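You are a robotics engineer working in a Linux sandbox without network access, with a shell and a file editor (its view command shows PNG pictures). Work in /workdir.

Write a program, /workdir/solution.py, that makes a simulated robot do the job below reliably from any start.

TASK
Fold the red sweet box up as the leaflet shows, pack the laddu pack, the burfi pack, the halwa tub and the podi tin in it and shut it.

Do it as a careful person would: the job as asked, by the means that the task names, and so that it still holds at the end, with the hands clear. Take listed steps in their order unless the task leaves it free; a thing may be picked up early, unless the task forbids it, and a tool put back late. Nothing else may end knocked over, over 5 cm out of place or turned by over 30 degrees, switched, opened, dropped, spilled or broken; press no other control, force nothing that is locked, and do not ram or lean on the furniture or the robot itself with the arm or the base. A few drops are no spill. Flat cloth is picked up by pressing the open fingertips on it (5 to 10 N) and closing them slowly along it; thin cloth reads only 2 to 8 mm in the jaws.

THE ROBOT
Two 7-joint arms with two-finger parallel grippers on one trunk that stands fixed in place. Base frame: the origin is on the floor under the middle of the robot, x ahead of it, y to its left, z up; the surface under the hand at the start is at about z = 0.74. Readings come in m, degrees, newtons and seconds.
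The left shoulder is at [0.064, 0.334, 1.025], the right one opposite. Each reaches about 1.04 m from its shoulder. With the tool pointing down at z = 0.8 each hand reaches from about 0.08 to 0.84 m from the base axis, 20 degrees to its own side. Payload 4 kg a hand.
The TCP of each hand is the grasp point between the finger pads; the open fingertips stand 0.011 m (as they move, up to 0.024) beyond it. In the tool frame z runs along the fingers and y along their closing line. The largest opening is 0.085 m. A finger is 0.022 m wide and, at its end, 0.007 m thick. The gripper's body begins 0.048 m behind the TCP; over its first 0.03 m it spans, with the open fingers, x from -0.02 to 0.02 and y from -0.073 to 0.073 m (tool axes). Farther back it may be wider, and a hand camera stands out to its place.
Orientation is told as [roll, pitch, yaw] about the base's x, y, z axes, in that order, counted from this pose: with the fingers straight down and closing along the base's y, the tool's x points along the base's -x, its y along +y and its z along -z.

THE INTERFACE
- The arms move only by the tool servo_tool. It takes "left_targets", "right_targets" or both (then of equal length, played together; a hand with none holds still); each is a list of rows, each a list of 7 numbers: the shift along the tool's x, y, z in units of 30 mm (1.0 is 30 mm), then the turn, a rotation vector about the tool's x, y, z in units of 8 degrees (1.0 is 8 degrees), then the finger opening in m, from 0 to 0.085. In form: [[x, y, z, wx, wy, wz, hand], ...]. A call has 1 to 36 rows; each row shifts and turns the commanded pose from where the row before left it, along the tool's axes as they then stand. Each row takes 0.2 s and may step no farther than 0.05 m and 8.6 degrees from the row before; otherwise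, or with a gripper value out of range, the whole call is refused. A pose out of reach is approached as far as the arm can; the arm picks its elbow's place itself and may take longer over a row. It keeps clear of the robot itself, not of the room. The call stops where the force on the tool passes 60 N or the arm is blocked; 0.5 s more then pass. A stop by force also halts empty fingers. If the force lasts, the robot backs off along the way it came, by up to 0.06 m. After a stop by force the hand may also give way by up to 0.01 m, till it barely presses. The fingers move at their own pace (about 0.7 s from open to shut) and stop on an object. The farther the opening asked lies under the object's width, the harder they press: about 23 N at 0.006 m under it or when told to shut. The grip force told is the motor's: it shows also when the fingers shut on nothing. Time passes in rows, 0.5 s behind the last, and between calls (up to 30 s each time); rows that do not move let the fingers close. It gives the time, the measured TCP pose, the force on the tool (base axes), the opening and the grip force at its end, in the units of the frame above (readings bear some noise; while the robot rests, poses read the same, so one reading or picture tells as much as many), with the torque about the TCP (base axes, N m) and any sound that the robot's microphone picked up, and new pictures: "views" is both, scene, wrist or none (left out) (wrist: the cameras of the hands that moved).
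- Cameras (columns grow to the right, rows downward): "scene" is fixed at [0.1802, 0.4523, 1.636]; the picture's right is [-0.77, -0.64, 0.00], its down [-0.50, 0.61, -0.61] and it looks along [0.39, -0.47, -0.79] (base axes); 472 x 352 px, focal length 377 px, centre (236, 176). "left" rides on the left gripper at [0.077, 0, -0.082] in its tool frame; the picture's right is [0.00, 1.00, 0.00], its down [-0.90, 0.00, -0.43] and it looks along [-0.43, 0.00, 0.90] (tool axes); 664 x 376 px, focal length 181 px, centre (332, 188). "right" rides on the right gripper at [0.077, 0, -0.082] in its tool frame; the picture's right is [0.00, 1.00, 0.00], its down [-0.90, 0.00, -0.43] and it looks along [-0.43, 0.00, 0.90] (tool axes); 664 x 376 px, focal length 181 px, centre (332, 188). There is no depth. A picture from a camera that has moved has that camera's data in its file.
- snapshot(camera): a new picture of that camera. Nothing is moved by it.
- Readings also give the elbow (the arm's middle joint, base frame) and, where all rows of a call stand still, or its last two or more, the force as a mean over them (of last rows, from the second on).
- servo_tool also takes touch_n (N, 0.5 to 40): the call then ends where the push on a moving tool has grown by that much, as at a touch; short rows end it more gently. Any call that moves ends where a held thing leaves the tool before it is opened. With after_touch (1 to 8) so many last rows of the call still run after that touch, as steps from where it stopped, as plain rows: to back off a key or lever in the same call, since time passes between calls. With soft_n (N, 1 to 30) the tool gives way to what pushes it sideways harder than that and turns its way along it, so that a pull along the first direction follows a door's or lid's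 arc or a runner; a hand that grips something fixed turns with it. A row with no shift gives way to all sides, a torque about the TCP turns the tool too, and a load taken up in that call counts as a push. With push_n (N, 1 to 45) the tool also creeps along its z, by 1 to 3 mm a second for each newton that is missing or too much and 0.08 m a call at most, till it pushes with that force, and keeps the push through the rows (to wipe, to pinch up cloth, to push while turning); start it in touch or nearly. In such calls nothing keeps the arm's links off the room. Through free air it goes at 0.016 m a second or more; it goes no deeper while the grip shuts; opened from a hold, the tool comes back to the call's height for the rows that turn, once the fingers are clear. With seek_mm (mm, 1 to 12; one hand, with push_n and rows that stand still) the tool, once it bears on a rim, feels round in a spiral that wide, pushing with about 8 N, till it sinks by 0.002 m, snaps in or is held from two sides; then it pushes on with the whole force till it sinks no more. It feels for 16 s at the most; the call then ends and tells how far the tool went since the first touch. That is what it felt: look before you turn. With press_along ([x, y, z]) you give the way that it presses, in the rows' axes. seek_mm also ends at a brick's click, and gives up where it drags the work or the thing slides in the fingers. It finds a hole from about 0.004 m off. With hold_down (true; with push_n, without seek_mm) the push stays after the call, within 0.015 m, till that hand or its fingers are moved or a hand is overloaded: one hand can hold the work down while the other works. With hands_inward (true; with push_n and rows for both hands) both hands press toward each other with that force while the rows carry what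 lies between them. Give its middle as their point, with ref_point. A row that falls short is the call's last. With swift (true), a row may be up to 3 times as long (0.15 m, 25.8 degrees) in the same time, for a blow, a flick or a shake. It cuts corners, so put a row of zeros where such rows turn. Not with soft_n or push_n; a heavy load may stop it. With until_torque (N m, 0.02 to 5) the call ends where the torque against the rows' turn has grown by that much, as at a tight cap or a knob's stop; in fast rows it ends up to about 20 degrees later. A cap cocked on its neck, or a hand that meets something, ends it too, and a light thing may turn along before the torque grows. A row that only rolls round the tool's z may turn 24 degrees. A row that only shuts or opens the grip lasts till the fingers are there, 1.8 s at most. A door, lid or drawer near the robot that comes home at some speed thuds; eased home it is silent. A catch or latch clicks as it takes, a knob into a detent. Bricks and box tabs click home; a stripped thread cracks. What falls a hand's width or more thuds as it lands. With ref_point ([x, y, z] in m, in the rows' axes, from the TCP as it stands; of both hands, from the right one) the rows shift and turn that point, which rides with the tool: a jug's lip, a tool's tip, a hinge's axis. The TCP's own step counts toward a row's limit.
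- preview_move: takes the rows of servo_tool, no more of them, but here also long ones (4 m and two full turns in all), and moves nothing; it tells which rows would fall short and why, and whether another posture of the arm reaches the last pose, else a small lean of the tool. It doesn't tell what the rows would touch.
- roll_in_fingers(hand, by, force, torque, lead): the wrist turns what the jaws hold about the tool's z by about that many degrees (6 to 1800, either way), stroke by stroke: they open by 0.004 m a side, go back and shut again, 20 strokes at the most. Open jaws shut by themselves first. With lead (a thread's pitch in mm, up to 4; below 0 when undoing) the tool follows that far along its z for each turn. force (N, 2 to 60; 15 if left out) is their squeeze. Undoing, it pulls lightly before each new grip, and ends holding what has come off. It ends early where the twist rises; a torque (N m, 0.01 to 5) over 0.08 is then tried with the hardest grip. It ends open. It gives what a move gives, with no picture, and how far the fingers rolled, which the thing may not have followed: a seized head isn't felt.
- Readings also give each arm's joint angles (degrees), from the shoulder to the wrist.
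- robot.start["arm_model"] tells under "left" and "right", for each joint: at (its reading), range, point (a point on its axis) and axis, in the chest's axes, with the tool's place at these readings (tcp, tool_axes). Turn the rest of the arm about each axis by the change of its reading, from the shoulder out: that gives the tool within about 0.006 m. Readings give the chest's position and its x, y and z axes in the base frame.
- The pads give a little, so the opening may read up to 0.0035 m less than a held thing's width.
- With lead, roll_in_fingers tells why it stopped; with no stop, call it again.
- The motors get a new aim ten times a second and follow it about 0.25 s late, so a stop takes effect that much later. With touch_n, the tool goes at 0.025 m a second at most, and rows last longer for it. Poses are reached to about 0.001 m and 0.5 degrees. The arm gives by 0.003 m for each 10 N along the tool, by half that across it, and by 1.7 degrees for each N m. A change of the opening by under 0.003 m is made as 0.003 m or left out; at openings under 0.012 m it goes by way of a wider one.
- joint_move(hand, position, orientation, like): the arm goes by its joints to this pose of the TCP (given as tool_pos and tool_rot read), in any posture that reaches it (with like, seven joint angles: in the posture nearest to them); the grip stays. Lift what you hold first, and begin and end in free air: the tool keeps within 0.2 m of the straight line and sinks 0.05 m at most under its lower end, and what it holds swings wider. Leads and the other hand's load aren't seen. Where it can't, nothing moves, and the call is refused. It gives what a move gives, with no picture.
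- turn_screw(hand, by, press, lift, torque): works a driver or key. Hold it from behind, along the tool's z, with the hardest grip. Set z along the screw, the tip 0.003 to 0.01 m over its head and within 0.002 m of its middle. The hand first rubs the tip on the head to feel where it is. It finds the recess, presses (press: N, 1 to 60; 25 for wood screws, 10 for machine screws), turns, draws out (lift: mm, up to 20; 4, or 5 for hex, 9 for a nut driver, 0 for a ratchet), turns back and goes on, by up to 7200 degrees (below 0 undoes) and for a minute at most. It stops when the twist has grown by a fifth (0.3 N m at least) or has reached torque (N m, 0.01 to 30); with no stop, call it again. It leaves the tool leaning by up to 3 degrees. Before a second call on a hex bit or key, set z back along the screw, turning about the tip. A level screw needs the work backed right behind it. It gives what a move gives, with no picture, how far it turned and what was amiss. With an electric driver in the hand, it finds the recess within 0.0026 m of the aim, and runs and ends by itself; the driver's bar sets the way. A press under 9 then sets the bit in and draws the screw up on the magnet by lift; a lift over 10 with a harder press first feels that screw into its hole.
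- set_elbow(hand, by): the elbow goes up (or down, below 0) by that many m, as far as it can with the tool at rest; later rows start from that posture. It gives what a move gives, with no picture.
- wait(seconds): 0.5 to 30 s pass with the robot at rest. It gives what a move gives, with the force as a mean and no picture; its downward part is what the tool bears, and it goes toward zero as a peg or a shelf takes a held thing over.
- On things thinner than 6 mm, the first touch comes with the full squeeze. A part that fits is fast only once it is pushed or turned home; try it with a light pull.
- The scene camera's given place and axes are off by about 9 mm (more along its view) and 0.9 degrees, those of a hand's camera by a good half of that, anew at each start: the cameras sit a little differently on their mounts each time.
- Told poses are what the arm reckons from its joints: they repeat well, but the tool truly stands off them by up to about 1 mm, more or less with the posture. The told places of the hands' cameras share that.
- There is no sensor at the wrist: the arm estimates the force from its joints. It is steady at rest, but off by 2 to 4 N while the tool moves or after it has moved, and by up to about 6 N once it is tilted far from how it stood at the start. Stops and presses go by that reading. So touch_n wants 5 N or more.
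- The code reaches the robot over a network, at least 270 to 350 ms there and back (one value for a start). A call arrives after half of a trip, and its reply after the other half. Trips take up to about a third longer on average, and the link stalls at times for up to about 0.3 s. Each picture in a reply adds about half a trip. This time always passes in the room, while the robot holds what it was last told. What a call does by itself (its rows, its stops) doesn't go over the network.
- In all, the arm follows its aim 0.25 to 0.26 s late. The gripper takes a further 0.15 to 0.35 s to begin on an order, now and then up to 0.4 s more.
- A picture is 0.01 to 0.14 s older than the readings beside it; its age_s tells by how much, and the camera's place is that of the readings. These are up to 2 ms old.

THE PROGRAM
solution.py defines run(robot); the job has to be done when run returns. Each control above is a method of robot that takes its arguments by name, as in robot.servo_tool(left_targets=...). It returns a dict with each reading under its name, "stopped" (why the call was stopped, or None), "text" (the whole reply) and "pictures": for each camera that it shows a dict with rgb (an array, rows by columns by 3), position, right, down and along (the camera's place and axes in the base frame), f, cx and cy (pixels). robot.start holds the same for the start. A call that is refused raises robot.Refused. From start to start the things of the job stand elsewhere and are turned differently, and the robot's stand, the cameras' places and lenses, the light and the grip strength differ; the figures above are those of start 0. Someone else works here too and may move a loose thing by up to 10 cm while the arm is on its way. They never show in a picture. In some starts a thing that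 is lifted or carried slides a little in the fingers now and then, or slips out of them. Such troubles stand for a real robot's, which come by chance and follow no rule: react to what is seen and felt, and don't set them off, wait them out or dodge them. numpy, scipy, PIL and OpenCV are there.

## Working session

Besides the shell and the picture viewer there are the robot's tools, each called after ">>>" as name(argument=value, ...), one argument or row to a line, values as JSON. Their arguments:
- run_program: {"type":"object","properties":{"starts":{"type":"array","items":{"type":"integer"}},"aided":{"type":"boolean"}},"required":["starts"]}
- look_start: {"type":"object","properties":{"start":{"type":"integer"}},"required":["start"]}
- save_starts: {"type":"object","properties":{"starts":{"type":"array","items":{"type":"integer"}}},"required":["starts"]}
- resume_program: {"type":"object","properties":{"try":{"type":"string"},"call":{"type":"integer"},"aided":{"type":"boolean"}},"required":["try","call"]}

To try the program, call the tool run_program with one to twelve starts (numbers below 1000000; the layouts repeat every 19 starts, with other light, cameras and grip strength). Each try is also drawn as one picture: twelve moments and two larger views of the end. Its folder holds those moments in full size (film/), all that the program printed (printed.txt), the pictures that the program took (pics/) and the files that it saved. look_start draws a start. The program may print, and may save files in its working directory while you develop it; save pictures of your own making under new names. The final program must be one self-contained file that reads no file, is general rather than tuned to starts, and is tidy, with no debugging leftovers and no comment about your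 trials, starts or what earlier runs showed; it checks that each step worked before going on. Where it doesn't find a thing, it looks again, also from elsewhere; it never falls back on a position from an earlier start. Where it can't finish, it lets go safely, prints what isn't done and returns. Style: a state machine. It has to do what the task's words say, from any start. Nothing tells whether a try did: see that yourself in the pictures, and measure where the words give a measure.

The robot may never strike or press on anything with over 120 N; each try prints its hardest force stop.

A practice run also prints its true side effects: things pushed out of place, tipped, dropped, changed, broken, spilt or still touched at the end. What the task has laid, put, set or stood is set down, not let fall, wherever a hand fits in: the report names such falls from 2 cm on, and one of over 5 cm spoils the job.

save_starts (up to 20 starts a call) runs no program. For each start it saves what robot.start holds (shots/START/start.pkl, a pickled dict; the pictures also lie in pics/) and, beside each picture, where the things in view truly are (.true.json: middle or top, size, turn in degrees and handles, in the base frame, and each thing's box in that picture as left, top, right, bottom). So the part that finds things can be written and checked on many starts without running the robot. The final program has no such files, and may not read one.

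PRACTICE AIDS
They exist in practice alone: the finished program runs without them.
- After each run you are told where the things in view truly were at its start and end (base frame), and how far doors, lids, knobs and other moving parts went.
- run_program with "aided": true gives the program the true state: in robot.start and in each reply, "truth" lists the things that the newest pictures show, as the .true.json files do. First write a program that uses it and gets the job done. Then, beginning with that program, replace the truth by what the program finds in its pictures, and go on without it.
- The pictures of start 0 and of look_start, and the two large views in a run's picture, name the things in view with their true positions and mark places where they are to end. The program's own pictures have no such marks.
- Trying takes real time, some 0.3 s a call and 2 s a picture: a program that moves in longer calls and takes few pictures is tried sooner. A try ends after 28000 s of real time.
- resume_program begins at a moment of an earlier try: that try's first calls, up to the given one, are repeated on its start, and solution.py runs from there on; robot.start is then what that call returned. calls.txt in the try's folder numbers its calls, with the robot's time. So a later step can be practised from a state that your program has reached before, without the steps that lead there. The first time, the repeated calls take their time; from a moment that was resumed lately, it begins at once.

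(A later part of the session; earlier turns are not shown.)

```bash
cd /workdir/src; sed -n 1,400p job.py
```

```text
# ---------------------------------------------------------------- the job
ALOFT = 240.0
OTHER = {"left": "right", "right": "left"}
# A step of the leaflet: what it is called, its act, whether it is done, where the box must lie for it,
# the angles that its creases may show after it, and whether it may wait for the others when it keeps failing.
Step = namedtuple("Step", "name act done site guesses may_wait", defaults=((), False))


def combinations(ranges):
    return [dict(zip(ranges, map(float, values))) for values in itertools.product(*ranges.values())]


def finger_extent(attitude, normal):
    """How far the closed fingertips extend along a normal."""
    return np.abs(normal @ attitude_matrix(attitude))[:2] @ (11, 8)


class Job:
    """A state machine: the first step that the pictures do not show done is the next, with the box at its site."""

    TRIES, MOVES = 6, 20

    def __init__(self, robot):
        self.robot, self.arms = robot, Arms(robot)
        self.cameras = {hand: Camera() for hand in HANDS}
        self.box = Box(x=430.0, y=150.0)
        self.sites = {}
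        self.layout = None
        self.sweets = {}
        self.laid, self.packed = set(), set()
        self.clicks_before = {}
        self.steps = self.plan()

    def plan(self):
        def bent(least):
            return lambda: all(self.box[name] >= angle for name, angle in least.items())

        def ears(hand):
            return Step(f"fold the {hand} ears in", partial(self.fold_ears, hand),
                        lambda: not self.open_ears(hand), "open")

        def side(hand, site):
            shapes = [(0, 0, 0), (0, 4, 16), (20, 10, 30), (45, 12, 60), (55, 35, 75), (70, 55, 90), (90, 93, 87)]
            names = [f"{hand} {part}" for part in ("outer", "top", "inner")]
            return Step(f"roll the {hand} wall over and latch it", partial(self.fold_side, hand),
                        lambda: self.box.latched(hand) and self.has_clicked(hand), site,
                        [dict(zip(names, shape)) for shape in shapes])

        def wing(hand):
            return Step(f"fold the {hand} wing in", partial(self.fold_wing, hand), bent({f"{hand} wing": 85}),
                        "near", combinations({f"{hand} wing": range(0, 130, 6)}))

        back = combinations({"back": range(0, 100, 8), "lid": range(-18, 70, 8)})
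        return [
            Step("raise the lid", self.raise_lid, bent({"lid": 20}), "first", combinations({"lid": range(0, 70, 5)})),
            Step("start the front crease", self.start_front, bent({"front": 15}), "first",
                 combinations({"front": range(0, 50, 12), "back": (0, 10, 20), "lid": range(5, 70, 10)})),
            Step("lift the back wall", self.lift_back, bent({"back": 22}), "first", back),
            Step("stand the back wall up", self.crease_back, bent({"back": 68}), "back", back),
            Step("stand the front wall up", self.fold_front, bent({"front": 68}), "open",
                 combinations({"front": range(0, 110, 6)})),
            ears("right"), ears("left"), side("right", "open"), side("left", "far"), wing("right"), wing("left"),
            Step("fold the tuck flap", self.fold_tuck, bent({"tuck": 25}), "near", combinations({"tuck": range(-6, 120, 8)})),
            *(Step(f"pack the {sweet.name}", partial(self.pack, sweet), lambda sweet=sweet: sweet in self.packed, "near",
                   may_wait=True) for sweet in SWEETS),
            Step("shut the lid", self.shut, bent({"lid": 83}), "near",
                 combinations({"lid": (-14, 0, 15, 30, 45, 60, 70, 80, 91), "tuck": (65, 77, 89, 105)})),
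        ]

    def run(self):
        left, tries, moves = list(self.steps), Counter(), Counter()
        try:
            self.survey()
            while left:
                step = left[0]
                if step.done():
                    left.pop(0)
                elif tries[step.name] >= self.TRIES or moves[step.name] >= self.MOVES:
                    raise Setback(f"could not {step.name}")
                elif self.misplaced(self.sites[step.site], slack=max(0, moves[step.name] - 6)):
                    moves[step.name] += 1
                    self.attempt("move the box", partial(self.move_box, self.sites[step.site]), [])
                else:
                    tries[step.name] += 1
                    self.attempt(step.name, step.act, step.guesses)
                    if step.may_wait and tries[step.name] > 1:
                        left.insert(-1, left.pop(0))
            print("The box is folded, packed and shut.")
        except (Setback, self.robot.Refused) as trouble:
            self.let_go()
            print(f"Giving up: {trouble}. Not done: {', '.join(step.name for step in left)}.")

    def attempt(self, name, act, guesses):
        """Tries an act, clears the hands and looks at what has come of it."""
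        try:
            act()
        except (Setback, self.robot.Refused) as trouble:
            print(f"Setback in '{name}': {trouble}.")
        self.let_go()
        self.inspect(guesses)

    # ------------------------------------------------------------ looking
    def views(self, hands=HANDS):
        arms = self.arms
        hulls = [hull for hand in HANDS for hull in gripper_hulls(*arms.pose(hand), arms.gap(hand))]
        return [View(self.robot.snapshot(camera=hand)["pictures"][hand], self.cameras[hand], hulls) for hand in hands]

    def views_around(self, x=440.0):
        """Pictures of the whole work place from three sides."""
        views = []
        for left, right in (((20, -10, 0), (90, 0, -10)), ((170, 10, 0), (200, 10, 0)), ((270, 0, 10), (350, -10, 0))):
            self.arms.travel("left", Way(vec(x, 230, TABLE + 270), vec(*left), 0.0))
            self.arms.travel("right", Way(vec(x, -110, TABLE + 270), vec(*right), 0.0))
            views += self.views()
        return views

    def survey(self):
        """Finds the blank, the sweets and the free table, and calibrates the hands' cameras on the blank."""
        for x in (440.0, 390.0, 490.0):
            views = self.views_around(x)
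            box = self.box.search(views, 260, 180)
            for _ in range(2):
                box, fits = box.fit(views, cameras=list(self.cameras.values()))
            found = {sweet: find_sweet(views, sweet, vec(460, -220, TABLE + TRAY), 280) for sweet in SWEETS}
            self.sweets = {sweet: frame for sweet, frame in found.items() if frame}
            if fits.sum() > 0.7 * max(len(fits), 60) and len(self.sweets) > 2:
                break
        else:
            raise Setback("the blank or the sweets are not to be seen")
        self.box = box
        self.layout = layout = Layout(views, box, self.sweets.values())
        open_x, open_y = max(460, layout.edge + 145), max(120, layout.tray + 255)
        near_y = max(90, layout.tray + 130)
        far_x = min(465 + 0.5 * near_y, layout.limit(near_y - 130, near_y + 200) - 80)
        first = vec(max(325, layout.edge + 108), max(245, open_y))
        self.sites = {"first": first, "back": np.minimum(first, (max(410, layout.edge + 70), np.inf)), "open": vec(open_x, open_y),
                      "far": vec(far_x, near_y), "near": vec(440, near_y)}

    def measure(self, views, guesses=None, shift=130):
        """Fits the box to the views, also if it has been moved by up to this shift. Tells whether it was found.

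        With guesses, the creases that have been bent and are not locked are fitted too.
        """
        box, locked = self.box, self.box.locked()
        for _ in range(2):
            creases = []
            if guesses is not None:
                box = box.likeliest(views, guesses)
                creases = [name for name in PANELS if "ear" not in name and name not in locked
                           and (box[name] > 0 or box["back"] > 0 and name in ("lid", "tuck"))]
            fitted, fits = box.fit(views, creases)
            if fits.sum() > 0.52 * max(len(fits), 15 if guesses is None else 60):
                self.box = fitted.but(fitted.locked())
                return True
            box = box.search(views, shift, 40)
        return False

    def views_over_box(self):
        """Pictures of the box from behind, if its walls stand, from the left, and last from ahead and above."""
        arms, views, x, y = self.arms, [], self.box["x"], self.box["y"]
        ahead = Way(vec(min(520, x + 20), min(215, y - 30), TABLE + ALOFT), vec(355, -15, -15), 0.0)
        self.stand_back("left")
        if self.box["front"] > 50:
            arms.travel("right", Way(vec(min(570, x + 110), min(130, y - 105), TABLE + ALOFT), vec(270, -5, -8), 0.0))
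            views = self.views(["right"])
            arms.reach("right", ahead)
        arms.travel("right", ahead)
        return views + self.views()

    def inspect(self, guesses):
        """Looks the box over, from elsewhere if it is not found, and once more if it was not where expected."""
        for _ in range(2):
            expected, views = self.box.frame.origin, self.views_over_box()
            if not self.measure(views, guesses) and not self.measure(self.views_around(), guesses, 260):
                raise Setback("the box is not to be seen")
            if np.linalg.norm(self.box.frame.origin - expected) < 50:
                break
        for hand in HANDS:
            if self.box["front"] > 50 and self.box[f"{hand} outer"] < 30:
                self.box = self.box.but({name: self.box.trace_ear(views, name) for name in (f"{hand} front ear", f"{hand} back ear")})
        if self.box.latched("left") and self.box["lid"] < 10:
            self.count_packed(views[-1:])

    def count_packed(self, views):
        """A sweet is packed if it has been laid in the box and is seen there."""
        inside = {sweet: frame for sweet in SWEETS
                  if (frame := find_sweet(views, sweet, self.box.frame.to_base(Z * CARD), 70)) and self.box.holds(frame.origin)}
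        self.sweets.update(inside)
        self.packed = self.laid & set(inside)

    def check_unmoved(self):
        before = self.box
        if not self.measure(self.views()) or np.linalg.norm(self.box.frame.to_base(Y * 100) - before.frame.to_base(Y * 100)) > 8:
            raise Setback("the box has been moved")

    # ------------------------------------------------------------ common motions
    def way(self, *args, **options):
        return self.box.frame.way(*args, **options)

    def local(self, hand, spot=(0, 0)):
        return self.box.frame.to_local(self.arms.tip(hand, spot))

    def offset(self, hand, offset, speed=None):
        return self.arms.shift(hand, self.box.frame.axes @ vec(*offset), speed)

    def withdraw(self, hand, height=ALOFT):
        """Lets go of any card and lifts the hand straight up."""
        arms = self.arms
        if arms.gap(hand) > max(1.5, arms.aim[hand].opening + 1):
            arms.grip(hand, min(OPEN, arms.gap(hand) + 16))
        rise = TABLE + height - arms.aim[hand].tip[2]
        if rise > 30:
            arms.reach(hand, arms.shift(hand, Z * 25, 12), arms.shift(hand, Z * rise))

    def let_go(self):
        for hand in sorted(HANDS, key=lambda hand: -self.arms.tip(hand)[2]):
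            for _ in range(2):
                with contextlib.suppress(Setback, self.robot.Refused):
                    self.withdraw(hand)
                    break

    def stand_back(self, hand, beyond=None):
        """Takes a hand up to its own side of the box, or of a further y, from where it overlooks the box."""
        side = SIDE[hand]
        y = side * max(side * self.box["y"], -np.inf if beyond is None else side * beyond) + side * 165
        self.arms.travel(hand, Way(vec(max(430, self.box["x"]), y, TABLE + ALOFT), vec(180 + 90 * side, 0, 3 * side), 0.0))

    def hover(self, hand, point, attitude, opening=0.0, spot=(0, 0)):
        """Comes down from aloft onto a point in free air."""
        self.arms.travel(hand, self.way((*point[:2], ALOFT), attitude, opening, spot=spot))
        self.arms.reach(hand, self.way(point, attitude, spot=spot))

    def alight(self, hand, point, attitude, opening=0.0):
        """Sets the fingertips down on a point of the box."""
        self.hover(hand, (*point[:2], 75), attitude, opening)
        if not self.arms.feel(hand, self.way(vec(*point) - Z * 12), 21, 7) or self.local(hand)[2] > point[2] + 9:
            raise Setback("the fingers did not come down on the card")

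    def hold(self, hand, point, attitude, newtons):
        """Presses on a point of the box to keep it in place while the other hand works."""
        self.alight(hand, point, attitude)
        ease = self.offset(hand, vec(*attitude[1:], 0) * newtons * 0.006 * (point[2] < 10), 2)
        self.arms.press(hand, newtons, *pause(3), ease, *pause(2), hold_down=True)
        self.check_unmoved()

    def hold_base(self, hand):
        side = SIDE[hand]
        self.hold(hand, (-8, side * 45, CARD), (180 + 90 * side, 0, side * 15), 30)

    def stand_at_edge(self, hand, edge, out, attitude, spot):
        """Sets a spot of the fingertips on the table just outside a flat panel's edge. Gives the edge's place at their height."""
        arms, start = self.arms, vec(*edge, 0) + vec(*out, 0) * 6
        arms.reach(hand, self.way(start + Z * 60, attitude, spot=spot))
        arms.reach(hand, self.way(start + Z * 8, attitude, spot=spot))
        arms.go(hand, self.offset(hand, -Z * 12), touch_n=5)
        start[2] = min(self.local(hand, spot)[2], 0.0) + 0.3
        arms.reach(hand, self.way(start, attitude, spot=spot))
        return vec(*edge, start[2])

    def point_of(self, panel, point, angles=None):
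        """Where a point of the flat blank now is in the box's frame, and the normal of its panel."""
        axes, shift = placements({**self.box.values, **(angles or {})})[panel]
        return axes @ vec(*point) + shift, axes[:, 2]

    # ------------------------------------------------------------ moving the box
    def misplaced(self, site, slack):
        return np.linalg.norm(self.box.frame.origin[:2] - site) > 17 + 2 * slack or abs(self.box["yaw"]) > 7 + slack

    def move_box(self, site):
        """One stroke toward the site. A blank that lies askew is first turned where there is room."""
        frame = self.box.frame
        centre = frame.to_base(X * 50)[:2]
        room = vec(min(centre[0], self.layout.limit(centre[1] - 200, centre[1] + 250) - 270),
                   max(centre[1], self.layout.tray + 270))
        if self.box.latched("right"):
            self.carry(Frame(*site, TABLE, 0))
        elif abs(frame.yaw) > 15 and np.linalg.norm(room - centre) > 25:
            self.slide(room - centre)
        elif abs(frame.yaw) > 15 or abs(frame.yaw) > 7 and np.linalg.norm(site - frame.origin[:2]) < 40:
            self.swivel(np.clip(-frame.yaw, -45, 45))
        else:
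            self.slide(site - frame.origin[:2])

    def slide(self, shift):
        """Drags the blank by a fingertip on its base, a little farther than wanted since it slips."""
        def ease(hand, attitude):
            way = self.way(Z * CARD, attitude)
            return min(comfort(hand, way._replace(tip=way.tip + offset + Z * rise)) for offset in (0, stroke) for rise in (0, ALOFT))

        stroke, yaw = vec(*shift, 0) * (1.04 + 5 / np.linalg.norm(shift)), self.box["yaw"]
        across = turn(Z * (-20 - yaw)) @ Y
        hand, point, attitude = max(("right", across * 8, (340 - yaw, *across[:2] * -12)), ("left", 0 * Z, (270 - yaw, 0, 0)),
                                    key=lambda choice: min(ease(choice[0], choice[2]), 20))
        self.stand_back(OTHER[hand], beyond=self.box["y"] + shift[1])
        self.alight(hand, point + Z * CARD, attitude)
        self.check_unmoved()
        self.arms.press(hand, 12, *pause(3), self.arms.shift(hand, stroke, 15), STILL)
        self.box = self.box.but({"x": self.box["x"] + shift[0], "y": self.box["y"] + shift[1]})

    def swivel(self, angle):
        """Turns the blank about its centre with both open fingertips on a side flap."""
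        def turned(by):
            frame = self.box.frame
            return Frame(*frame.to_base(X * 50 - turn(Z * by) @ X * 50), frame.yaw + by)

        def stroke(point, attitude, speed=None):
            return [turned(by).way(point, attitude, speed=speed) for by in np.linspace(0, 1.25 * angle, 8)]

        def ease(hand, point, attitude):
            ways = stroke(point, attitude)
            return min(min(comfort(hand, way), way.tip[0] - self.layout.edge - 30) for way in ways) - abs(attitude[2])

        flap = 186 if self.box["back"] > 10 else 126
        hand, point, attitude = max(((hand, (0, side * flap, CARD), (yaw, 0, lean)) for hand in HANDS for side in (1, -1)
                                     for yaw in (90, 270) for lean in (0, -20, 20)), key=lambda choice: ease(*choice))
        side = SIDE[hand]
        self.stand_back(OTHER[hand], beyond=side * min(side * way.tip[1] for way in stroke(point, attitude)) - side * 110)
        self.alight(hand, point, attitude, OPEN)
        self.check_unmoved()
        self.arms.press(hand, 12, *pause(3))
        self.arms.press(hand, 12, *stroke((*point[:2], self.arms.aim[hand].tip[2] - TABLE), attitude, 12), STILL)
        self.box = self.box.but(dict(zip(Box.POSE, (*turned(angle).origin[:2], wrap(turned(angle).yaw)))))

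    def carry(self, goal):
        """Slides the box by its latched right wall."""
        point, attitude = (-32, -95, 32), (360, -5, 0)
        self.stand_back("left", beyond=goal.origin[1])
        self.hover("right", (*point[:2], 80), attitude, 40.0)
        self.check_unmoved()
        if self.arms.feel("right", self.way(point, attitude), 0, 7) or not 6 < self.arms.grip("right", 0) < 14:
            raise Setback("the wall is not between the fingers")
        self.arms.go("right", goal.way(point, attitude, speed=15), STILL, laden=True)
        self.box = self.box.but(dict(zip(Box.POSE, (*goal.origin[:2], goal.yaw))))

    # ------------------------------------------------------------ the walls
    def hold_for_back(self):
        self.hold("right", (-42, 0, CARD), (350, 0, -25), 30)

    def raise_lid(self):
        """Lifts the lid by friction on its end, far enough for it to stay off the table."""
        arms, hand, out, attitude, spot = self.arms, "left", (1, 0), (270, 5, 0), (0, OPEN / 2)
        self.hold_for_back()
        edge, _ = self.point_of("tuck", (276.5, 20, 0))
        arms.travel(hand, self.way((200, 20, ALOFT), attitude, OPEN))
        if edge[2] < 8:
            hinge = self.stand_at_edge(hand, edge[:2], out, attitude, spot) - X * 162
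            arms.go(hand, *(self.way(arc(hinge, out, 158, angle), attitude, speed=20 if angle else 2, spot=spot)
                            for angle in (0, 1.5, 3, 6, 10, 15, 21, 28, 35, 42, 49, 56)), STILL)
        else:
            self.sweep_lid()
        arms.wait(3)
        arms.go(hand, self.offset(hand, (25, 0, 5)), self.offset(hand, (25, 0, 50)))

    def sweep_lid(self):
        """Pushes the raised lid toward upright with the rear one of the open fingers. Gives the place of its crease."""
        hand, attitude, spot = "left", (270, 0, 0), (0, OPEN / 2)
        (foot, _), (edge, _) = self.point_of("back", (114, 20, CARD / 2)), self.point_of("tuck", (276.5, 20, 0))
        slope = min(69, math.degrees(math.atan2(edge[2] - foot[2], edge[0] - foot[0])))
        points = [arc(foot, (1, 0), 162.5, angle) - (4, 0, 15) for angle in np.linspace(slope, 70, 7)]
        start = np.maximum(points[0] + X * 18, (0, 0, 2))
        self.arms.reach(hand, self.way(start + Z * 50, attitude, OPEN, spot=spot), self.way(start, attitude, spot=spot))
        self.arms.go(hand, *(self.way(np.maximum(point, (0, 0, 2)), attitude, speed=15, spot=spot) for point in points), STILL)
        return foot

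    def take_flap(self):
        self.arms.travel("left", self.way((170, 20, ALOFT), (270, 0, 0), OPEN))
        self.sweep_lid()
        if not 1.5 < self.arms.grip("left", 0) < 7:
            raise Setback("the tuck flap is not between the fingers")

    def flap_way(self, base, wall, lid):
        """The hand on the tuck flap, with the base, the back wall and the lid at these slopes."""
        point = vec(-59, 20, CARD / 2)
        for length, slope in ((118, base), (55, wall), (114, lid)):
            point = arc(point, (1, 0), length, slope)
        return self.way(point + Z * 14, speed=12)

    def start_front(self):
        """Gives the front crease its first bend: the wall is held down, and the base is lifted by the lid."""
        arms = self.arms
        self.hold("right", (-77, 0, CARD), (350, 0, -25), 35)
        self.take_flap()
        arms.go("left", *(self.flap_way(slope, slope + 10, 88) for slope in (15, 30, 42, 54)), STILL, laden=True)
        arms.wait(5)
        arms.go("left", *(self.flap_way(slope, slope + 10, 88) for slope in (42, 30)))
        self.withdraw("right", 70)
        arms.go("left", *(self.way((u, 20, z), speed=12) for u, z in ((140, 175), (178, 120))), Way(opening=OPEN), *pause(3),
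                self.way((215, 20, 110), speed=12))

    def lift_back(self):
        """Pulls the back wall off the table by the lid."""
        arms = self.arms
        self.hold_for_back()
        self.take_flap()
        arms.go("left", *(self.flap_way(0, *slopes) for slopes in ((25, 90), (42, 92), (60, 97), (78, 107))), STILL, laden=True)
        arms.wait(4)
        arms.go("left", self.flap_way(0, 60, 96), self.flap_way(0, 45, 88), Way(opening=60), *pause(4))
```

```bash
cd /workdir/src; sed -n 400,760p job.py; cat dev.py; cat ../work/latch.sh
```

```text
    def crease_back(self):
        """Bends the back wall far over with a finger from behind, so that it springs back to about upright."""
        arms, hand, attitude, spot = self.arms, "left", (180, 30, 8), (-11, 0)
        self.hold_for_back()
        top, _ = self.point_of("tuck", (276.5, 25, 0))
        foot, _ = self.point_of("back", (114, 25, 0))

        def push(angle):
            point = arc((59, 25, CARD / 2), (1, 0), 44, angle) + vec(sind(angle), 0, -cosd(angle)) * CARD / 2
            return self.way(point, attitude, speed=8, spot=spot)

        arms.travel(hand, self.way((top[0] + 45, 25, ALOFT), (180, 0, 8), 0.0, spot=spot))
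        arms.reach(hand, self.way((top[0] + 40, 25, top[2] - 40), (180, 3, 8), spot=spot))
        arms.go(hand, self.way((top[0] + 15, 25, foot[2] + 85), (180, 12, 8), spot=spot),
                *(self.way(foot + (u, 0, z), (180, 38, 8), speed=15, spot=spot) for u, z in ((-12, 85), (-8, 20))),
                *(push(angle) for angle in (50, 65, 80, 95, 110, 120, 130, 140, 150) if angle > self.box["back"] + 15), STILL)
        arms.wait(7)
        attitude = (180, 40, 8)
        arms.go(hand, push(130), push(110), push(90))
        arms.reach(hand, self.way((100, 25, 45), attitude, spot=spot), self.way((175, 25, 110), (180, 10, 8)),
                   self.way((205, 25, ALOFT), (180, 0, 8)))

    def fold_front(self):
        """Takes the front wall up with a finger and bends it far over."""
        arms, hand, out, upright, spot = self.arms, "right", (-1, 0), (180, 0, 0), (11, 8)
        arms.travel(hand, self.way((-125, -110, ALOFT), upright, 0.0))
        self.hold("left", (15, -5, CARD), (345, 0, 30), 40)
        hinge, now = vec(-59.5, -56, CARD / 2), min(45, self.box["front"])
        points = [np.maximum(arc(hinge, out, 55, angle) + (7, 0, -14), (-np.inf, -np.inf, 2)) for angle in np.linspace(now, 48, 5)]
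        start = points[0] - X * 17
        arms.reach(hand, self.way(start + Z * 70, upright, spot=spot), self.way(start, upright, spot=spot))
        path = [self.way(point, upright, speed=6, spot=spot) for point in points]
        path += [self.way(hinge + (u, 0, z), (180, *lean), speed=8, spot=spot) for u, z, lean in ((-20, 33, (0, -12)), (1, 37, (-3, -20)))]

        def push(angle):
            point = arc(hinge, out, 44, angle) - vec(sind(angle), 0, cosd(angle)) * CARD / 2
            return self.way(point, (180, -5, -22), speed=8, spot=spot)

        arms.go(hand, *path, *map(push, (105, 120, 135, 147)), STILL)
        arms.wait(7)
        arms.go(hand, *map(push, (130, 110, 90, 70, 55)), self.way((-110, -90, 100)))

    def open_ears(self, hand):
        return [wall for wall in ("front", "back") if self.box[f"{hand} {wall} ear"] < 62]

    def fold_ears(self, hand, walls=()):
        side = SIDE[hand]
        self.stand_back(hand)
        self.hold_base(OTHER[hand])
        self.arms.reach(hand, self.way((0, side * 200, 110), (180 + 90 * side, 0, side * 15)))
        for wall in walls or self.open_ears(hand):
            self.fold_ear(hand, wall)

    def fold_ear(self, hand, wall):
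        """Sweeps an ear round its crease and well past a right angle."""
        arms, side, behind = self.arms, SIDE[hand], wall == "back"
        name = f"{hand} {wall} ear"

        def sweep(angle):
            leans = ((0, -5, -15, -22), (40, 35, 25, 15)) if behind else ((0,) * 4, (15,) * 4)
            along, across = (np.interp(angle, (0, 45, 90, 135), lean) for lean in leans)
            attitude = (180 + 90 * side, along, side * across)
            point, normal = self.point_of(name, (83 if behind else -83, side * 133, 0), {name: angle, wall: self.box[wall] + 3})
            return self.way(point - normal * finger_extent(attitude, normal), attitude, 0.0, 12)

        first, outward = sweep(-32), self.box.frame.axes[:, 1] * side * behind
        arms.reach(hand, Way(first.tip + outward * 70 + Z * 70, first.attitude), Way(first.tip + outward * 45 + Z * 15), first)
        arms.go(hand, *map(sweep, (-10, 10, 30, 50, 70, 90, 105, 120, 135, 153)), STILL)
        arms.wait(6)
        arms.go(hand, *map(sweep, (120, 100, 80, 60, 45)))
        arms.go(hand, self.offset(hand, (0, side * 30, 20)), self.way((0, side * 200, 110)))

    def fold_side(self, hand):
        """Rolls a side wall up over the ears and down inside, and presses its tabs into their slots.

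        An ear that sticks out blocks the wall, so the ears are folded again if it has been tried and has stayed down.
        """
        self.clicks_before.setdefault(hand, self.arms.clicks)
        lying = self.box[f"{hand} outer"] < 35
        if lying and (self.box[f"{hand} inner"] > 22 or self.open_ears(hand)):
            self.fold_ears(hand, ("front", "back"))
            self.let_go()
        self.stand_back(hand)
        self.hold_base(OTHER[hand])
        if lying:
            self.roll_side(hand)
        else:
            self.push_side_upright(hand)
        self.latch_side(hand)

    def has_clicked(self, hand):
        return self.arms.clicks > self.clicks_before.get(hand, self.arms.clicks)

    def push_side_upright(self, hand):
        """Straddles a rolled wall that has sprung back, pushes it in with the outer finger and brings the inner one on top."""
        side = SIDE[hand]

        def outer_finger(v, z, lean=(-28, 0), opening=OPEN, speed=8):
            return self.way((20, side * v, z), (180, lean[0], side * lean[1]), opening, speed, (-11, -side * opening / 2))

        self.arms.travel(hand, self.way((0, side * 200, ALOFT), (180, 0, 0), OPEN))
        self.arms.reach(hand, outer_finger(200, 130, (-12, 0), speed=None), outer_finger(165, 110, speed=20))
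        self.arms.go(hand, outer_finger(160, 25), outer_finger(130, 34), outer_finger(108, 44), outer_finger(102, 44, (-28, 24)),
                     outer_finger(102, 44, (-28, 24), 46.0), *pause(4))

    def roll_side(self, hand):
        arms, side = self.arms, SIDE[hand]
        out, upright, spot = (0, side), (180, 0, 0), (0, side * 8)
        edge, _ = self.point_of(f"{hand} inner", (0, side * 212, 0))
        arms.travel(hand, self.way((0, side * 230, ALOFT), upright, 0.0))

        def behind(v, z, opening=0.0, lean=0, u=-11, speed=8):
            return self.way((u, side * (v + 8 + opening / 2), z), (180, lean, 0), opening, speed, (-11, 0))

        if edge[2] < 10:
            hinge = self.stand_at_edge(hand, edge[:2], out, upright, spot) - Y * side * 55
            arms.go(hand, *(self.way(arc(hinge, out, 55, angle) - Y * side * 7.7, upright, speed=6 if angle else 2, spot=spot)
                            for angle in (0, 5, 15, 25, 35, 45, 50)), STILL)
            arms.wait(4)
            arms.go(hand, behind(205, 36))
        arms.reach(hand, behind(224, 25, speed=25), behind(222, 3))
        arms.go(hand, behind(208, 3), *(behind(98.5 + radius * cosd(angle), 1.4 + radius * sind(angle) - low) for angle, radius, low
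                                        in ((18, 107, 21), (26, 105, 20), (34, 104, 19), (42, 104, 18), (50, 104, 17))),
                behind(139, 73, lean=-6, u=-8), *(behind(v, z, lean=-12, u=0) for v, z in ((103, 77), (80, 79), (62, 77))), STILL)
        views = self.views()
        lying, rolled = ({f"{hand} outer": outer, f"{hand} top": top, f"{hand} inner": inner}
                         for outer, top, inner in ((0, 4, 16), (90, 16, 50)))
        if self.box.but(lying).agreement(views) > self.box.but(rolled).agreement(views):
            raise Setback("the wall did not come up")
        arms.go(hand, behind(62, 77, 55, -12, 0, 4), *pause(4), behind(54, 64, 55, -18, 8), behind(52, 50, 55, -28, 20), STILL)

    def latch_side(self, hand):
        """Pinches the doubled wall and presses on its top with the palm till the tabs click."""
        arms, side, helper = self.arms, SIDE[hand], OTHER[hand]
        walls_loose = not self.box.latched(helper)

        def span(inner, z, opening=None):
            return self.way((34, side * (inner + 100) / 2, z), (180, -46, 0), 100 - inner if opening is None else opening, 4, (-11, 0))

        def pinch(opening):
            """Closes low down and lifts a little, since the tabs rub on the base on their way to the slots."""
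            arms.go(hand, span(100 - opening, 11), *pause(4), span(90, 12, 0.0), *pause(3), span(90, 17, 0.0), *pause(3))

        arms.go(hand, span(60, 46), *pause(2), span(63, 38), STILL)
        if walls_loose:
            self.pull_walls_upright(helper)
        arms.go(hand, span(65, 32))
        pinch(28)
        if walls_loose:
            self.withdraw(helper, 150)
        for _ in range(8):
            if not 7 < arms.gap(hand) < 30:
                raise Setback("the doubled wall is not between the fingers")
            if arms.gap(hand) > 10.8:
                pinch(arms.gap(hand) + 4)
            arms.resync(hand)
            arms.press(hand, 40, *pause(8))
            loose = arms.gap(hand) + 3.3
            with contextlib.suppress(Setback):
                arms.go(hand, arms.shift(hand, -Z * 8)._replace(opening=loose), *pause(4))
            if self.has_clicked(hand):
                break
            arms.go(hand, Way(opening=0.0), *pause(3), arms.shift(hand, Z * 8))
        arms.go(hand, arms.shift(hand, Z * 12)._replace(opening=loose + 1.5), Way(opening=loose + 13.5), *pause(3))

    def pull_walls_upright(self, hand):
        """Draws the front and back walls in by closing the jaws on the ears at the far end."""
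        side = SIDE[hand]
        self.withdraw(hand, 90)
        self.arms.reach(hand, self.way((0, side * 98, 90), (180 + 90 * side, 0, 0), OPEN), self.way((0, side * 98, 68)))
        self.arms.go(hand, self.way((0, side * 98, 48), speed=4), *pause(3),
                     *(self.way((0, side * 98, z), opening=opening)
                       for z, opening in ((46, 80), (44, 75), (43, 70), (42, 65), (41, 60), (40, 55))), *pause(3))

    # ------------------------------------------------------------ the lid
    def fold_wing(self, hand):
        """Bends a wing far over onto the lid, which bears against the holding hand meanwhile."""
        arms, side, name = self.arms, SIDE[hand], f"{hand} wing"
        arms.travel(hand, self.way((40, side * 220, ALOFT), (180 + 90 * side, 0, side * 25), 0.0))
        self.hold(OTHER[hand], (3, side * 5, CARD), (355 if side > 0 else 330, 0, -side * 15), 30)
        rest, now = self.box["lid"], self.box[name]

        def sweep(angle):
            lid = np.interp(angle, (0, 30, 70, 100, 156), (rest, -4, -4, -9, -21))
            attitude = (180 + 90 * side, np.interp(angle, (0, 90, 140), (16, 0, -8)), side * 46)
            point, normal = self.point_of(name, (166, side * np.interp(angle, (0, 90), (119, 123)), 0),
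                                          {"back": 89, "lid": lid, name: angle})
            return self.way(point - normal * finger_extent(attitude, normal), attitude, 0.0, 10)

        first = sweep(now - 30)
        arms.reach(hand, Way(first.tip + self.box.frame.axes @ vec(0, side * 50, 20), first.attitude), first)
        angles = (-10, 0, 15, 30, 45, 60, 75, 90, 105, 120, 130, 140, 157)
        arms.go(hand, *(sweep(angle) for angle in angles if angle > now - 20), STILL)
        arms.wait(7)
        arms.go(hand, *map(sweep, (130, 110, 90, 70, 55)))
        arms.go(hand, self.offset(hand, (0, side * 70, 30)))

    def hold_wall(self):
        self.arms.travel("right", self.way((40, -110, ALOFT), (270, 0, 0), 0.0))
        self.hold("left", (-25, 102, 57), (270, 0, 18), 28)

    def fold_tuck(self):
        """Takes the tuck flap between the fingers and turns it far over its crease."""
        arms, hand = self.arms, "right"
        self.hold_wall()
        lid, tuck = self.box["lid"], self.box["tuck"]

        def at(lid, tuck, beyond=22, v=-35, opening=None, speed=10):
            point, _ = self.point_of("tuck", (228 + beyond, v, CARD / 2), {"lid": lid, "tuck": tuck})
            return self.way(point, (270, min(5, 1 - lid - tuck), 0), opening, speed)

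        arms.reach(hand, at(lid, tuck, 75, -120, 50.0, None), at(lid, tuck, 70, speed=None), at(lid, tuck))
        if not 1.5 < arms.grip(hand, 0) < 7:
            raise Setback("the tuck flap is not between the fingers")
        arms.go(hand, *(at(*angles) for angles in ((-22, 15), (-30, 40), (-37, 65), (-42, 90), (-45, 115)) if angles[1] > tuck),
                STILL, laden=True)
        arms.wait(6)
        arms.go(hand, at(-30, 92), at(-15, 70), Way(opening=40.0), *pause(3), at(-15, 70, 75), self.way((50, -40, ALOFT), (270, 0, 0)))

    def shut(self):
        """Takes the lid's corner between the open jaws, guides the tuck flap inside and presses the lid home."""
        arms, hand, v, gap = self.arms, "right", -33, 36.0
        self.hold_wall()

        def attitude(lid):
            return 270, np.interp(lid, (5, 20, 35, 50, 58, 65, 72), (4, 2, -6, -17, -23, -28, -30)), 0

        def curl(lid, tuck, opening, speed=8):
            point, normal = self.point_of("tuck", (264, v, 0), {"lid": lid, "tuck": tuck})
            thickness = 7 * (attitude_matrix(attitude(lid))[:, 1] @ normal < 0)
            return self.way(point, attitude(lid), opening, speed, (0, -opening / 2 - thickness))

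        def cradle(lid, tuck):
            closing = attitude_matrix(attitude(lid))[:, 1]
            faces = [self.point_of(name, (228, v, 0), {"lid": lid, "tuck": tuck}) for name in ("lid", "tuck")]
            levels = [normal @ (point + closing * sign * gap / 2) for (point, normal), sign in zip(faces, (-1, 1))]
            return self.way(np.linalg.solve([Y, *(normal for _, normal in faces)], [v, *levels]), attitude(lid), gap, 8)

        rest = self.box["lid"]
        home = [self.way((-36, v, z), (270, -22, 0), gap, spot=(0, gap / 2)) for z in (125, 72, 63)]
        if rest > 62:
            arms.reach(hand, home[0])
            arms.go(hand, *home[1:], touch_n=12)
        else:
            first = curl(rest, min(55, self.box["tuck"] - 10), 60.0, 20)
            arms.reach(hand, Way(np.append(first.tip[:2], TABLE + 228), opening=60.0), first)
            curling = ((-13, 70, 60.0), (-10, 90, 55.0), (-10, 110, 50.0), (-10, 125, 42.0))
            arms.go(hand, *(curl(max(lid, rest), tuck, opening) for lid, tuck, opening in curling), *pause(3),
                    *(cradle(*row) for row in ((5, 125), (20, 122)) if row[0] > rest))
            closing = [cradle(*row) for row in ((35, 120), (50, 118), (58, 118), (65, 116), (72, 110)) if row[0] > rest]
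            if arms.go(hand, *closing, *home[1:], touch_n=12):
                raise Setback("the lid is caught on its way")
        arms.press(hand, 15, *pause(14))
        arms.wait(6)

    # ------------------------------------------------------------ the sweets
    def locate(self, sweet):
        """Looks for a sweet from two sides, first near where it was last seen."""
        last = self.sweets[sweet].origin if sweet in self.sweets else vec(460, -220, TABLE + TRAY)
        for reach in (160, 330):
            x, y = np.clip(last[:2], (380, -300), (540, self.box["y"] - 60)) if reach < 300 else (450, self.box["y"] - 200)
            views = []
            for attitude in ((360, -10, 0), (200, 10, 0)):
                self.arms.travel("right", Way(vec(x, y, TABLE + ALOFT), vec(*attitude), 0.0))
                views += self.views(["right"])
            found = find_sweet(views, sweet, last, reach)
            if found:
                return found
        raise Setback(f"the {sweet.name} is not to be seen")

    def plan_grasp(self, sweet, found):
        """The frame under a sweet, turned as the arm takes it best, and an opening that keeps the fingers off other things."""
        card = np.vstack([RIMS[name][0][::2] @ axes.T + shift for name, (axes, shift) in self.box.placed().items()])
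        low = np.vstack([card[card[:, 2] < TABLE + 62],
                         *(frame.to_base(sweet_rim(other)) for other, frame in self.sweets.items() if other is not sweet)])

        def play(frame):
            fingers = frame.to_base([(x, side * (sweet.length / 2 + 8), 0) for x in (-14, -7, 0, 8) for side in (1, -1)])
            return np.linalg.norm((low[:, None] - fingers)[..., :2], axis=-1).min()

        def ease(frame):
            way = frame.way(Z * (sweet.height - sweet.depth), (0, sweet.lean, 0))
            bulk = way.tip + np.array([(88, 0, -118), (60, 0, -185), (0, 0, -130)]) @ attitude_matrix(way.attitude).T
            room = min(np.linalg.norm(card - point - Z * rise, axis=1).min() for point in bulk for rise in (0, 50))
            return min(comfort("right", way), 2 * (room - 55), 5 * (play(frame) - 5), 50) - abs(frame.yaw - 340) / 20

        yaws = range(100, 381, 20) if sweet.length == sweet.width else [(found.yaw + 90 + half - 40) % 360 + 40 for half in (0, 180)]
        best = max((Frame(*found.origin, yaw) for yaw in yaws), key=ease)
        return best, min(OPEN, sweet.length + np.clip(play(best) + 2, 7, 9 if self.box.holds(best.origin) else 22))

    def pick(self, sweet):
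        """Takes a sweet, after a look from close by in case it has been moved. Gives the frame that it was taken in."""
        arms, hand, attitude = self.arms, "right", (0, sweet.lean, 0)
        found, fresh = self.sweets.get(sweet), False
        for _ in range(4):
            if found is None:
                self.withdraw(hand)
                found, fresh = self.locate(sweet), True
            self.sweets[sweet] = found
            frame, opening = self.plan_grasp(sweet, found)
            self.withdraw(hand)
            arms.travel(hand, frame.way(Z * (ALOFT + TABLE - frame.origin[2]), attitude, opening))
            arms.reach(hand, frame.way(Z * (TABLE + 68 - frame.origin[2]), attitude))
            found = find_sweet(self.views([hand]), sweet, frame.origin, 120) or (found if fresh else None)
            if found and np.linalg.norm(found.origin - frame.origin) < 10:
                break
        else:
            raise Setback(f"the {sweet.name} does not stay in its place")
        twist = 0 if sweet.length == sweet.width else (found.yaw - frame.yaw) % 180 - 90
        self.sweets[sweet], frame = found, Frame(*found.origin, frame.yaw + twist)
        arms.reach(hand, frame.way(Z * (TABLE + 62 - frame.origin[2]), attitude, speed=15))
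        if arms.feel(hand, frame.way(Z * (sweet.height - sweet.depth), attitude), 18, 6):
            arms.go(hand, arms.shift(hand, Z * 2))
        if not -1.8 < arms.grip(hand, sweet.length - 3.0) - sweet.length < 4.5:
            del self.sweets[sweet]
            raise Setback(f"the {sweet.name} is not between the fingers")
        return frame

    def pack(self, sweet):
        """Carries a sweet low to the box, over its wall and down onto its seat.

        One that has slipped into the box is set on its seat too, or is left there if the fingers cannot take it.
        """
        arms, hand = self.arms, "right"
        if sweet in self.sweets and self.box.holds(self.sweets[sweet].origin):
            self.laid.add(sweet)
        frame = self.pick(sweet)
        self.laid.discard(sweet)
        del self.sweets[sweet]
        (u, v), front = sweet.seat, min(sweet.seat[0], -22)

        def bottom_at(u, v, z, yaw=360, speed=20):
            return self.way((u, v, z + sweet.height - sweet.depth), (yaw, *(turn(Z * yaw)[:2, 0] * sweet.lean)), speed=speed)

        from_u, from_v, _ = self.box.frame.to_local(frame.origin)
        yaws = np.linspace(frame.yaw - self.box["yaw"], 360, 5)
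        path = [bottom_at(from_u, from_v, 38, yaws[0], 10)]
        if from_v < -125:
            path += [*(bottom_at(-70, -195, 38, yaw) for yaw in yaws), bottom_at(-35, -155, 38), bottom_at(-30, -150, 70)]
        else:
            path += [bottom_at(min(from_u, -22), from_v, 70, yaws[0]), *(bottom_at(front, v, 70, yaw) for yaw in yaws)]
        arms.go(hand, *path, bottom_at(front, v, 70), bottom_at(front, v, 55, speed=10), bottom_at(u, v, 36, speed=10),
                bottom_at(u, v, 28, speed=10), STILL, laden=True)
        arms.feel(hand, bottom_at(u, v, -9), 20, 5, laden=True)
        arms.go(hand, arms.shift(hand, Z * 0.5)._replace(opening=sweet.length + 5.0), *pause(3))
        self.laid.add(sweet)
        arms.go(hand, bottom_at(u, v, 32, speed=10), bottom_at(front, v, 55), bottom_at(front - 10, v, 90))


def run(robot):
    Job(robot).run()


# ---------------------------------------------------------------- development aids
import pickle, time, traceback, sys
np.set_printoptions(precision=1, suppress=True, linewidth=200)
TRUE = {"front": "front wall", "back": "back wall", "lid": "lid", "tuck": "tuck flap"}
for _h in HANDS:
    TRUE.update({f"{_h} {a}": f"{_h} {b}" for a, b in (("front ear", "front ear"), ("back ear", "back ear"), ("outer", "outer wall"),
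                                                       ("top", "wall top"), ("inner", "inner wall"), ("wing", "lid wing"))})
_print, _trace = print, open("trace.txt", "w")
def print(*a, file=None, **k):
    if file is not None: return _print(*a, file=file, **k)
    _print(*a, file=_trace, flush=True)
    if not str(a[0]).startswith(("#", "   ", "survey")): _print(*(str(x)[:170] if "Traceback" not in str(x) and "File" not in str(x) else x for x in a))
def short(n): return "".join(w[0] for w in n.split()).upper() if " " in n else n


class Spy:
    """Passes calls on to the robot and logs them."""
    def __init__(s, robot):
        s.robot, s.start, s.Refused, s.n, s.things, s.fresh, s.snaps, s.clock = robot, robot.start, robot.Refused, 0, {}, set(), [], 0
        s.log = open("log.txt", "w"); s.job = None; s.kin = {}; s.take(robot.start)

    def take(s, r):
        for t in r.get("truth") or []:
            s.things[t["name"]] = t; s.fresh.add(t["name"])

    def __getattr__(s, name):
        def call(**k):
            s.n += 1
            try: r = getattr(s.robot, name)(**k)
            except s.Refused as e:
                print("      REFUSED", s.n, name, str(e)[:80], {a: np.round(b, 2).tolist() for a, b in k.items() if a in ("position", "orientation", "like")}); raise
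            s.take(r); s.clock = r.get("clock", s.clock)
            f, names = sys._getframe(1), []
            while f:
                if isinstance(f.f_locals.get("self"), Job) or f.f_code.co_name in ("feel", "press", "grip", "_correct"): names.append(f.f_code.co_name)
                f = f.f_back
            names = [n for n in names if n not in ("run", "attempt")]
            h = k.get("hand") or k.get("camera") or ("left" if "left_targets" in k else "right")
            extra = " | ".join(l for l in r["text"].split("\n") if not l.startswith(("clock", "left_", "right_", "chest", "left j", "right j", "stops so far", "taken", "hardest")))
            extra = "touch" if "as much as was asked" in extra else extra[:160]
            if name == "snapshot":
                s.snaps.append(dict(n=s.n, hand=h, pic={a: b for a, b in r["pictures"][h].items() if a != "rgb"}, truth=r.get("truth"),
                                    png=cv2.imencode(".png", r["pictures"][h]["rgb"])[1].tobytes() if KEEP else None))
                print(s.n, "%.0f" % s.clock, "snap", h, "<".join(names), file=s.log); return r
            F = s.job.box.frame; R = Rotation.from_euler("xyz", r[h + "_tool_rot"], degrees=True).as_matrix() @ TOOL_DOWN
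            tip = F.to_local(1000 * vec(*r[h + "_tool_pos"]) + R[:, 2] * tip_reach(min(85, max(0, 1000 * r[h + "_opening"]))))
            j, e = r[h + "_joint angles"], r[h + "_elbow"]
            bad = j[3] > 142 or j[3] < 8 or abs(j[6]) > 170 or abs(j[4]) > 170 or abs(j[5]) > 113 or (h == "left" and e[1] > 0.48)
            print(s.n, "%.0f" % s.clock, h[0], "<".join(names), tip, "g%.1f" % (1000 * r[h + "_opening"]), "F", np.round(vec(*r[h + "_ft_force"]) @ F.axes).astype(int),
                  f"KIN {np.round(j).astype(int)} ey {e[1]:.2f}" if bad else "", extra, file=s.log, flush=True)
            return r
        return call


class DevJob(Job):
    def __init__(s, robot):
        super().__init__(robot); robot.job = s; s.records = []; s.t0 = time.time(); s.task = "survey"

    def views(s, hands=HANDS):
        views = super().views(hands)
        for v, snap in zip(views, s.robot.snaps[-len(hands):]):
            v.n = snap["n"]; snap["poses"] = [(*s.arms.pose(h), s.arms.gap(h)) for h in HANDS]
        return views

    def true(s):
        T, out = s.robot.things, {}
        if "red sweet box" in s.robot.fresh:
            b = T["red sweet box"]; out.update(x=1000 * b["centre"][0], y=1000 * b["centre"][1], yaw=wrap(b["yaw"] + 90))
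        out.update({k: T["red sweet box " + n]["now"] for k, n in TRUE.items() if "red sweet box " + n in s.robot.fresh})
        return out

    def compare(s, ears):
        true = s.true(); tol = lambda k: 4.5 if k in "xy" else 2 if k == "yaw" else 10 if "ear" in k or "top" in k or "inner" in k else 4
        off = {k: v for k, v in true.items() if abs(wrap(s.box[k] - v)) > tol(k) and (ears or "ear" not in k) and "top" not in k}
        if off: print("      VISION", " ".join(f"{short(k)} {s.box[k]:.0f}/{v:.0f}" for k, v in off.items()))
        if TRUST: s.box = s.box.but(off)

    def measure(s, views, guesses=None, shift=130):
        before = s.box; t = time.process_time(); ok = super().measure(views, guesses, shift)
        s.records.append(dict(task=s.task, views=[v.n for v in views], before=before.values, after=s.box.values, true=s.true(), ok=ok, guesses=guesses,
                              mounts={h: c.mount for h, c in s.cameras.items()}, cpu=time.process_time() - t))
        if not ok: print("      measure failed", [v.n for v in views])
        if TRUST and "x" in s.true():
            if not s.inspecting: s.compare(False)
            return True
        return ok

    inspecting = False
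    def check_unmoved(s):
        s.robot.fresh = set(); super().check_unmoved()

    def inspect(s, guesses):
        s.robot.fresh = set(); s.inspecting = True
        try: super().inspect(guesses)
        finally: s.inspecting = False
        s.compare(True)
        now = {**s.box.values, **s.true()}
        changed = " ".join(f"{short(k)}={v:.0f}" for k, v in now.items() if abs(v - s.shown.get(k, 0)) > 2.5)
        s.shown.update({k: v for k, v in now.items() if abs(v - s.shown.get(k, 0)) > 2.5})
        print(f"#{s.robot.n} {s.robot.clock:.0f}s {s.task[:24]}: {changed}", "packed %d" % len(s.packed) if s.task[:4] == "pack" else "")
        s.records.append(dict(task=s.task, state=s.box.values, n=s.robot.n, sites=s.sites, packed=[w.name for w in s.packed],
                              sweets={w.name: (*f.origin, f.yaw) for w, f in s.sweets.items()}, mounts={h: c.mount for h, c in s.cameras.items()},
                              layout=dict(vars(s.layout), cells=None)))

    def attempt(s, name, act, guesses):
        s.task = name; print("==", name, file=s.robot.log); super().attempt(name, act, guesses)
        if STOP and name.startswith(STOP): raise KeyboardInterrupt

    def survey(s):
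        s.shown = {}
        super().survey(); L = s.layout; T = s.robot.things; true = s.true()
        print("survey box %.0f %.0f %.1f" % tuple(s.box[k] for k in Box.POSE), "true %s" % vec(*(true.get(k, 0) for k in Box.POSE)), "edge", L.edge, "tray", L.tray,
              "leaf", [int(L.limit(y, y + 100)) for y in range(-100, 400, 100)], {k: tuple(map(int, v)) for k, v in s.sites.items()})
        print("   sweets", [(f.origin[:2] - 1000 * vec(*T[w.name]["centre"][:2])).round().tolist() if w.name in T else 0 for w, f in s.sweets.items()], [c.mount for c in s.cameras.values()])
        s.records.append(dict(task="survey", views=[x["n"] for x in s.robot.snaps], after=s.box.values, true=true, mounts={h: c.mount for h, c in s.cameras.items()}))
        s.compare(True)
        if STOP == "survey": raise KeyboardInterrupt


def run(robot):
    spy = Spy(robot); job = DevJob(spy)
    if RESUME: RESUME(job)
    try: job.run()
    except KeyboardInterrupt: pass
    except Exception: print(traceback.format_exc()[-1200:])
    print("wall %.0f s, calls %d" % (time.time() - job.t0, spy.n))
    pickle.dump(dict(snaps=spy.snaps, records=job.records), open("data.pkl", "wb"))
TRUST, KEEP, STOP, RESUME = False, False, None, None
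for r in "$@"; do echo $r $(grep -E "latch_side" $r/log.txt | grep -v -E "pull_walls|withdraw|grip<" | sed -E 's/^[0-9]+ [0-9]+ ([lr]) ([a-z_]{1,1})[a-z_<]* \[ *(-?[0-9.]+) +(-?[0-9.]+) +(-?[0-9.]+) *\] g([0-9.]+) F \[[^]]*\] *(.*)/\1\2:\5\/\6\7;/' | sed -E 's/heard: /!/; s/click/c/g; s/stopped in row.*;/S;/' | cut -c1-40); done
```

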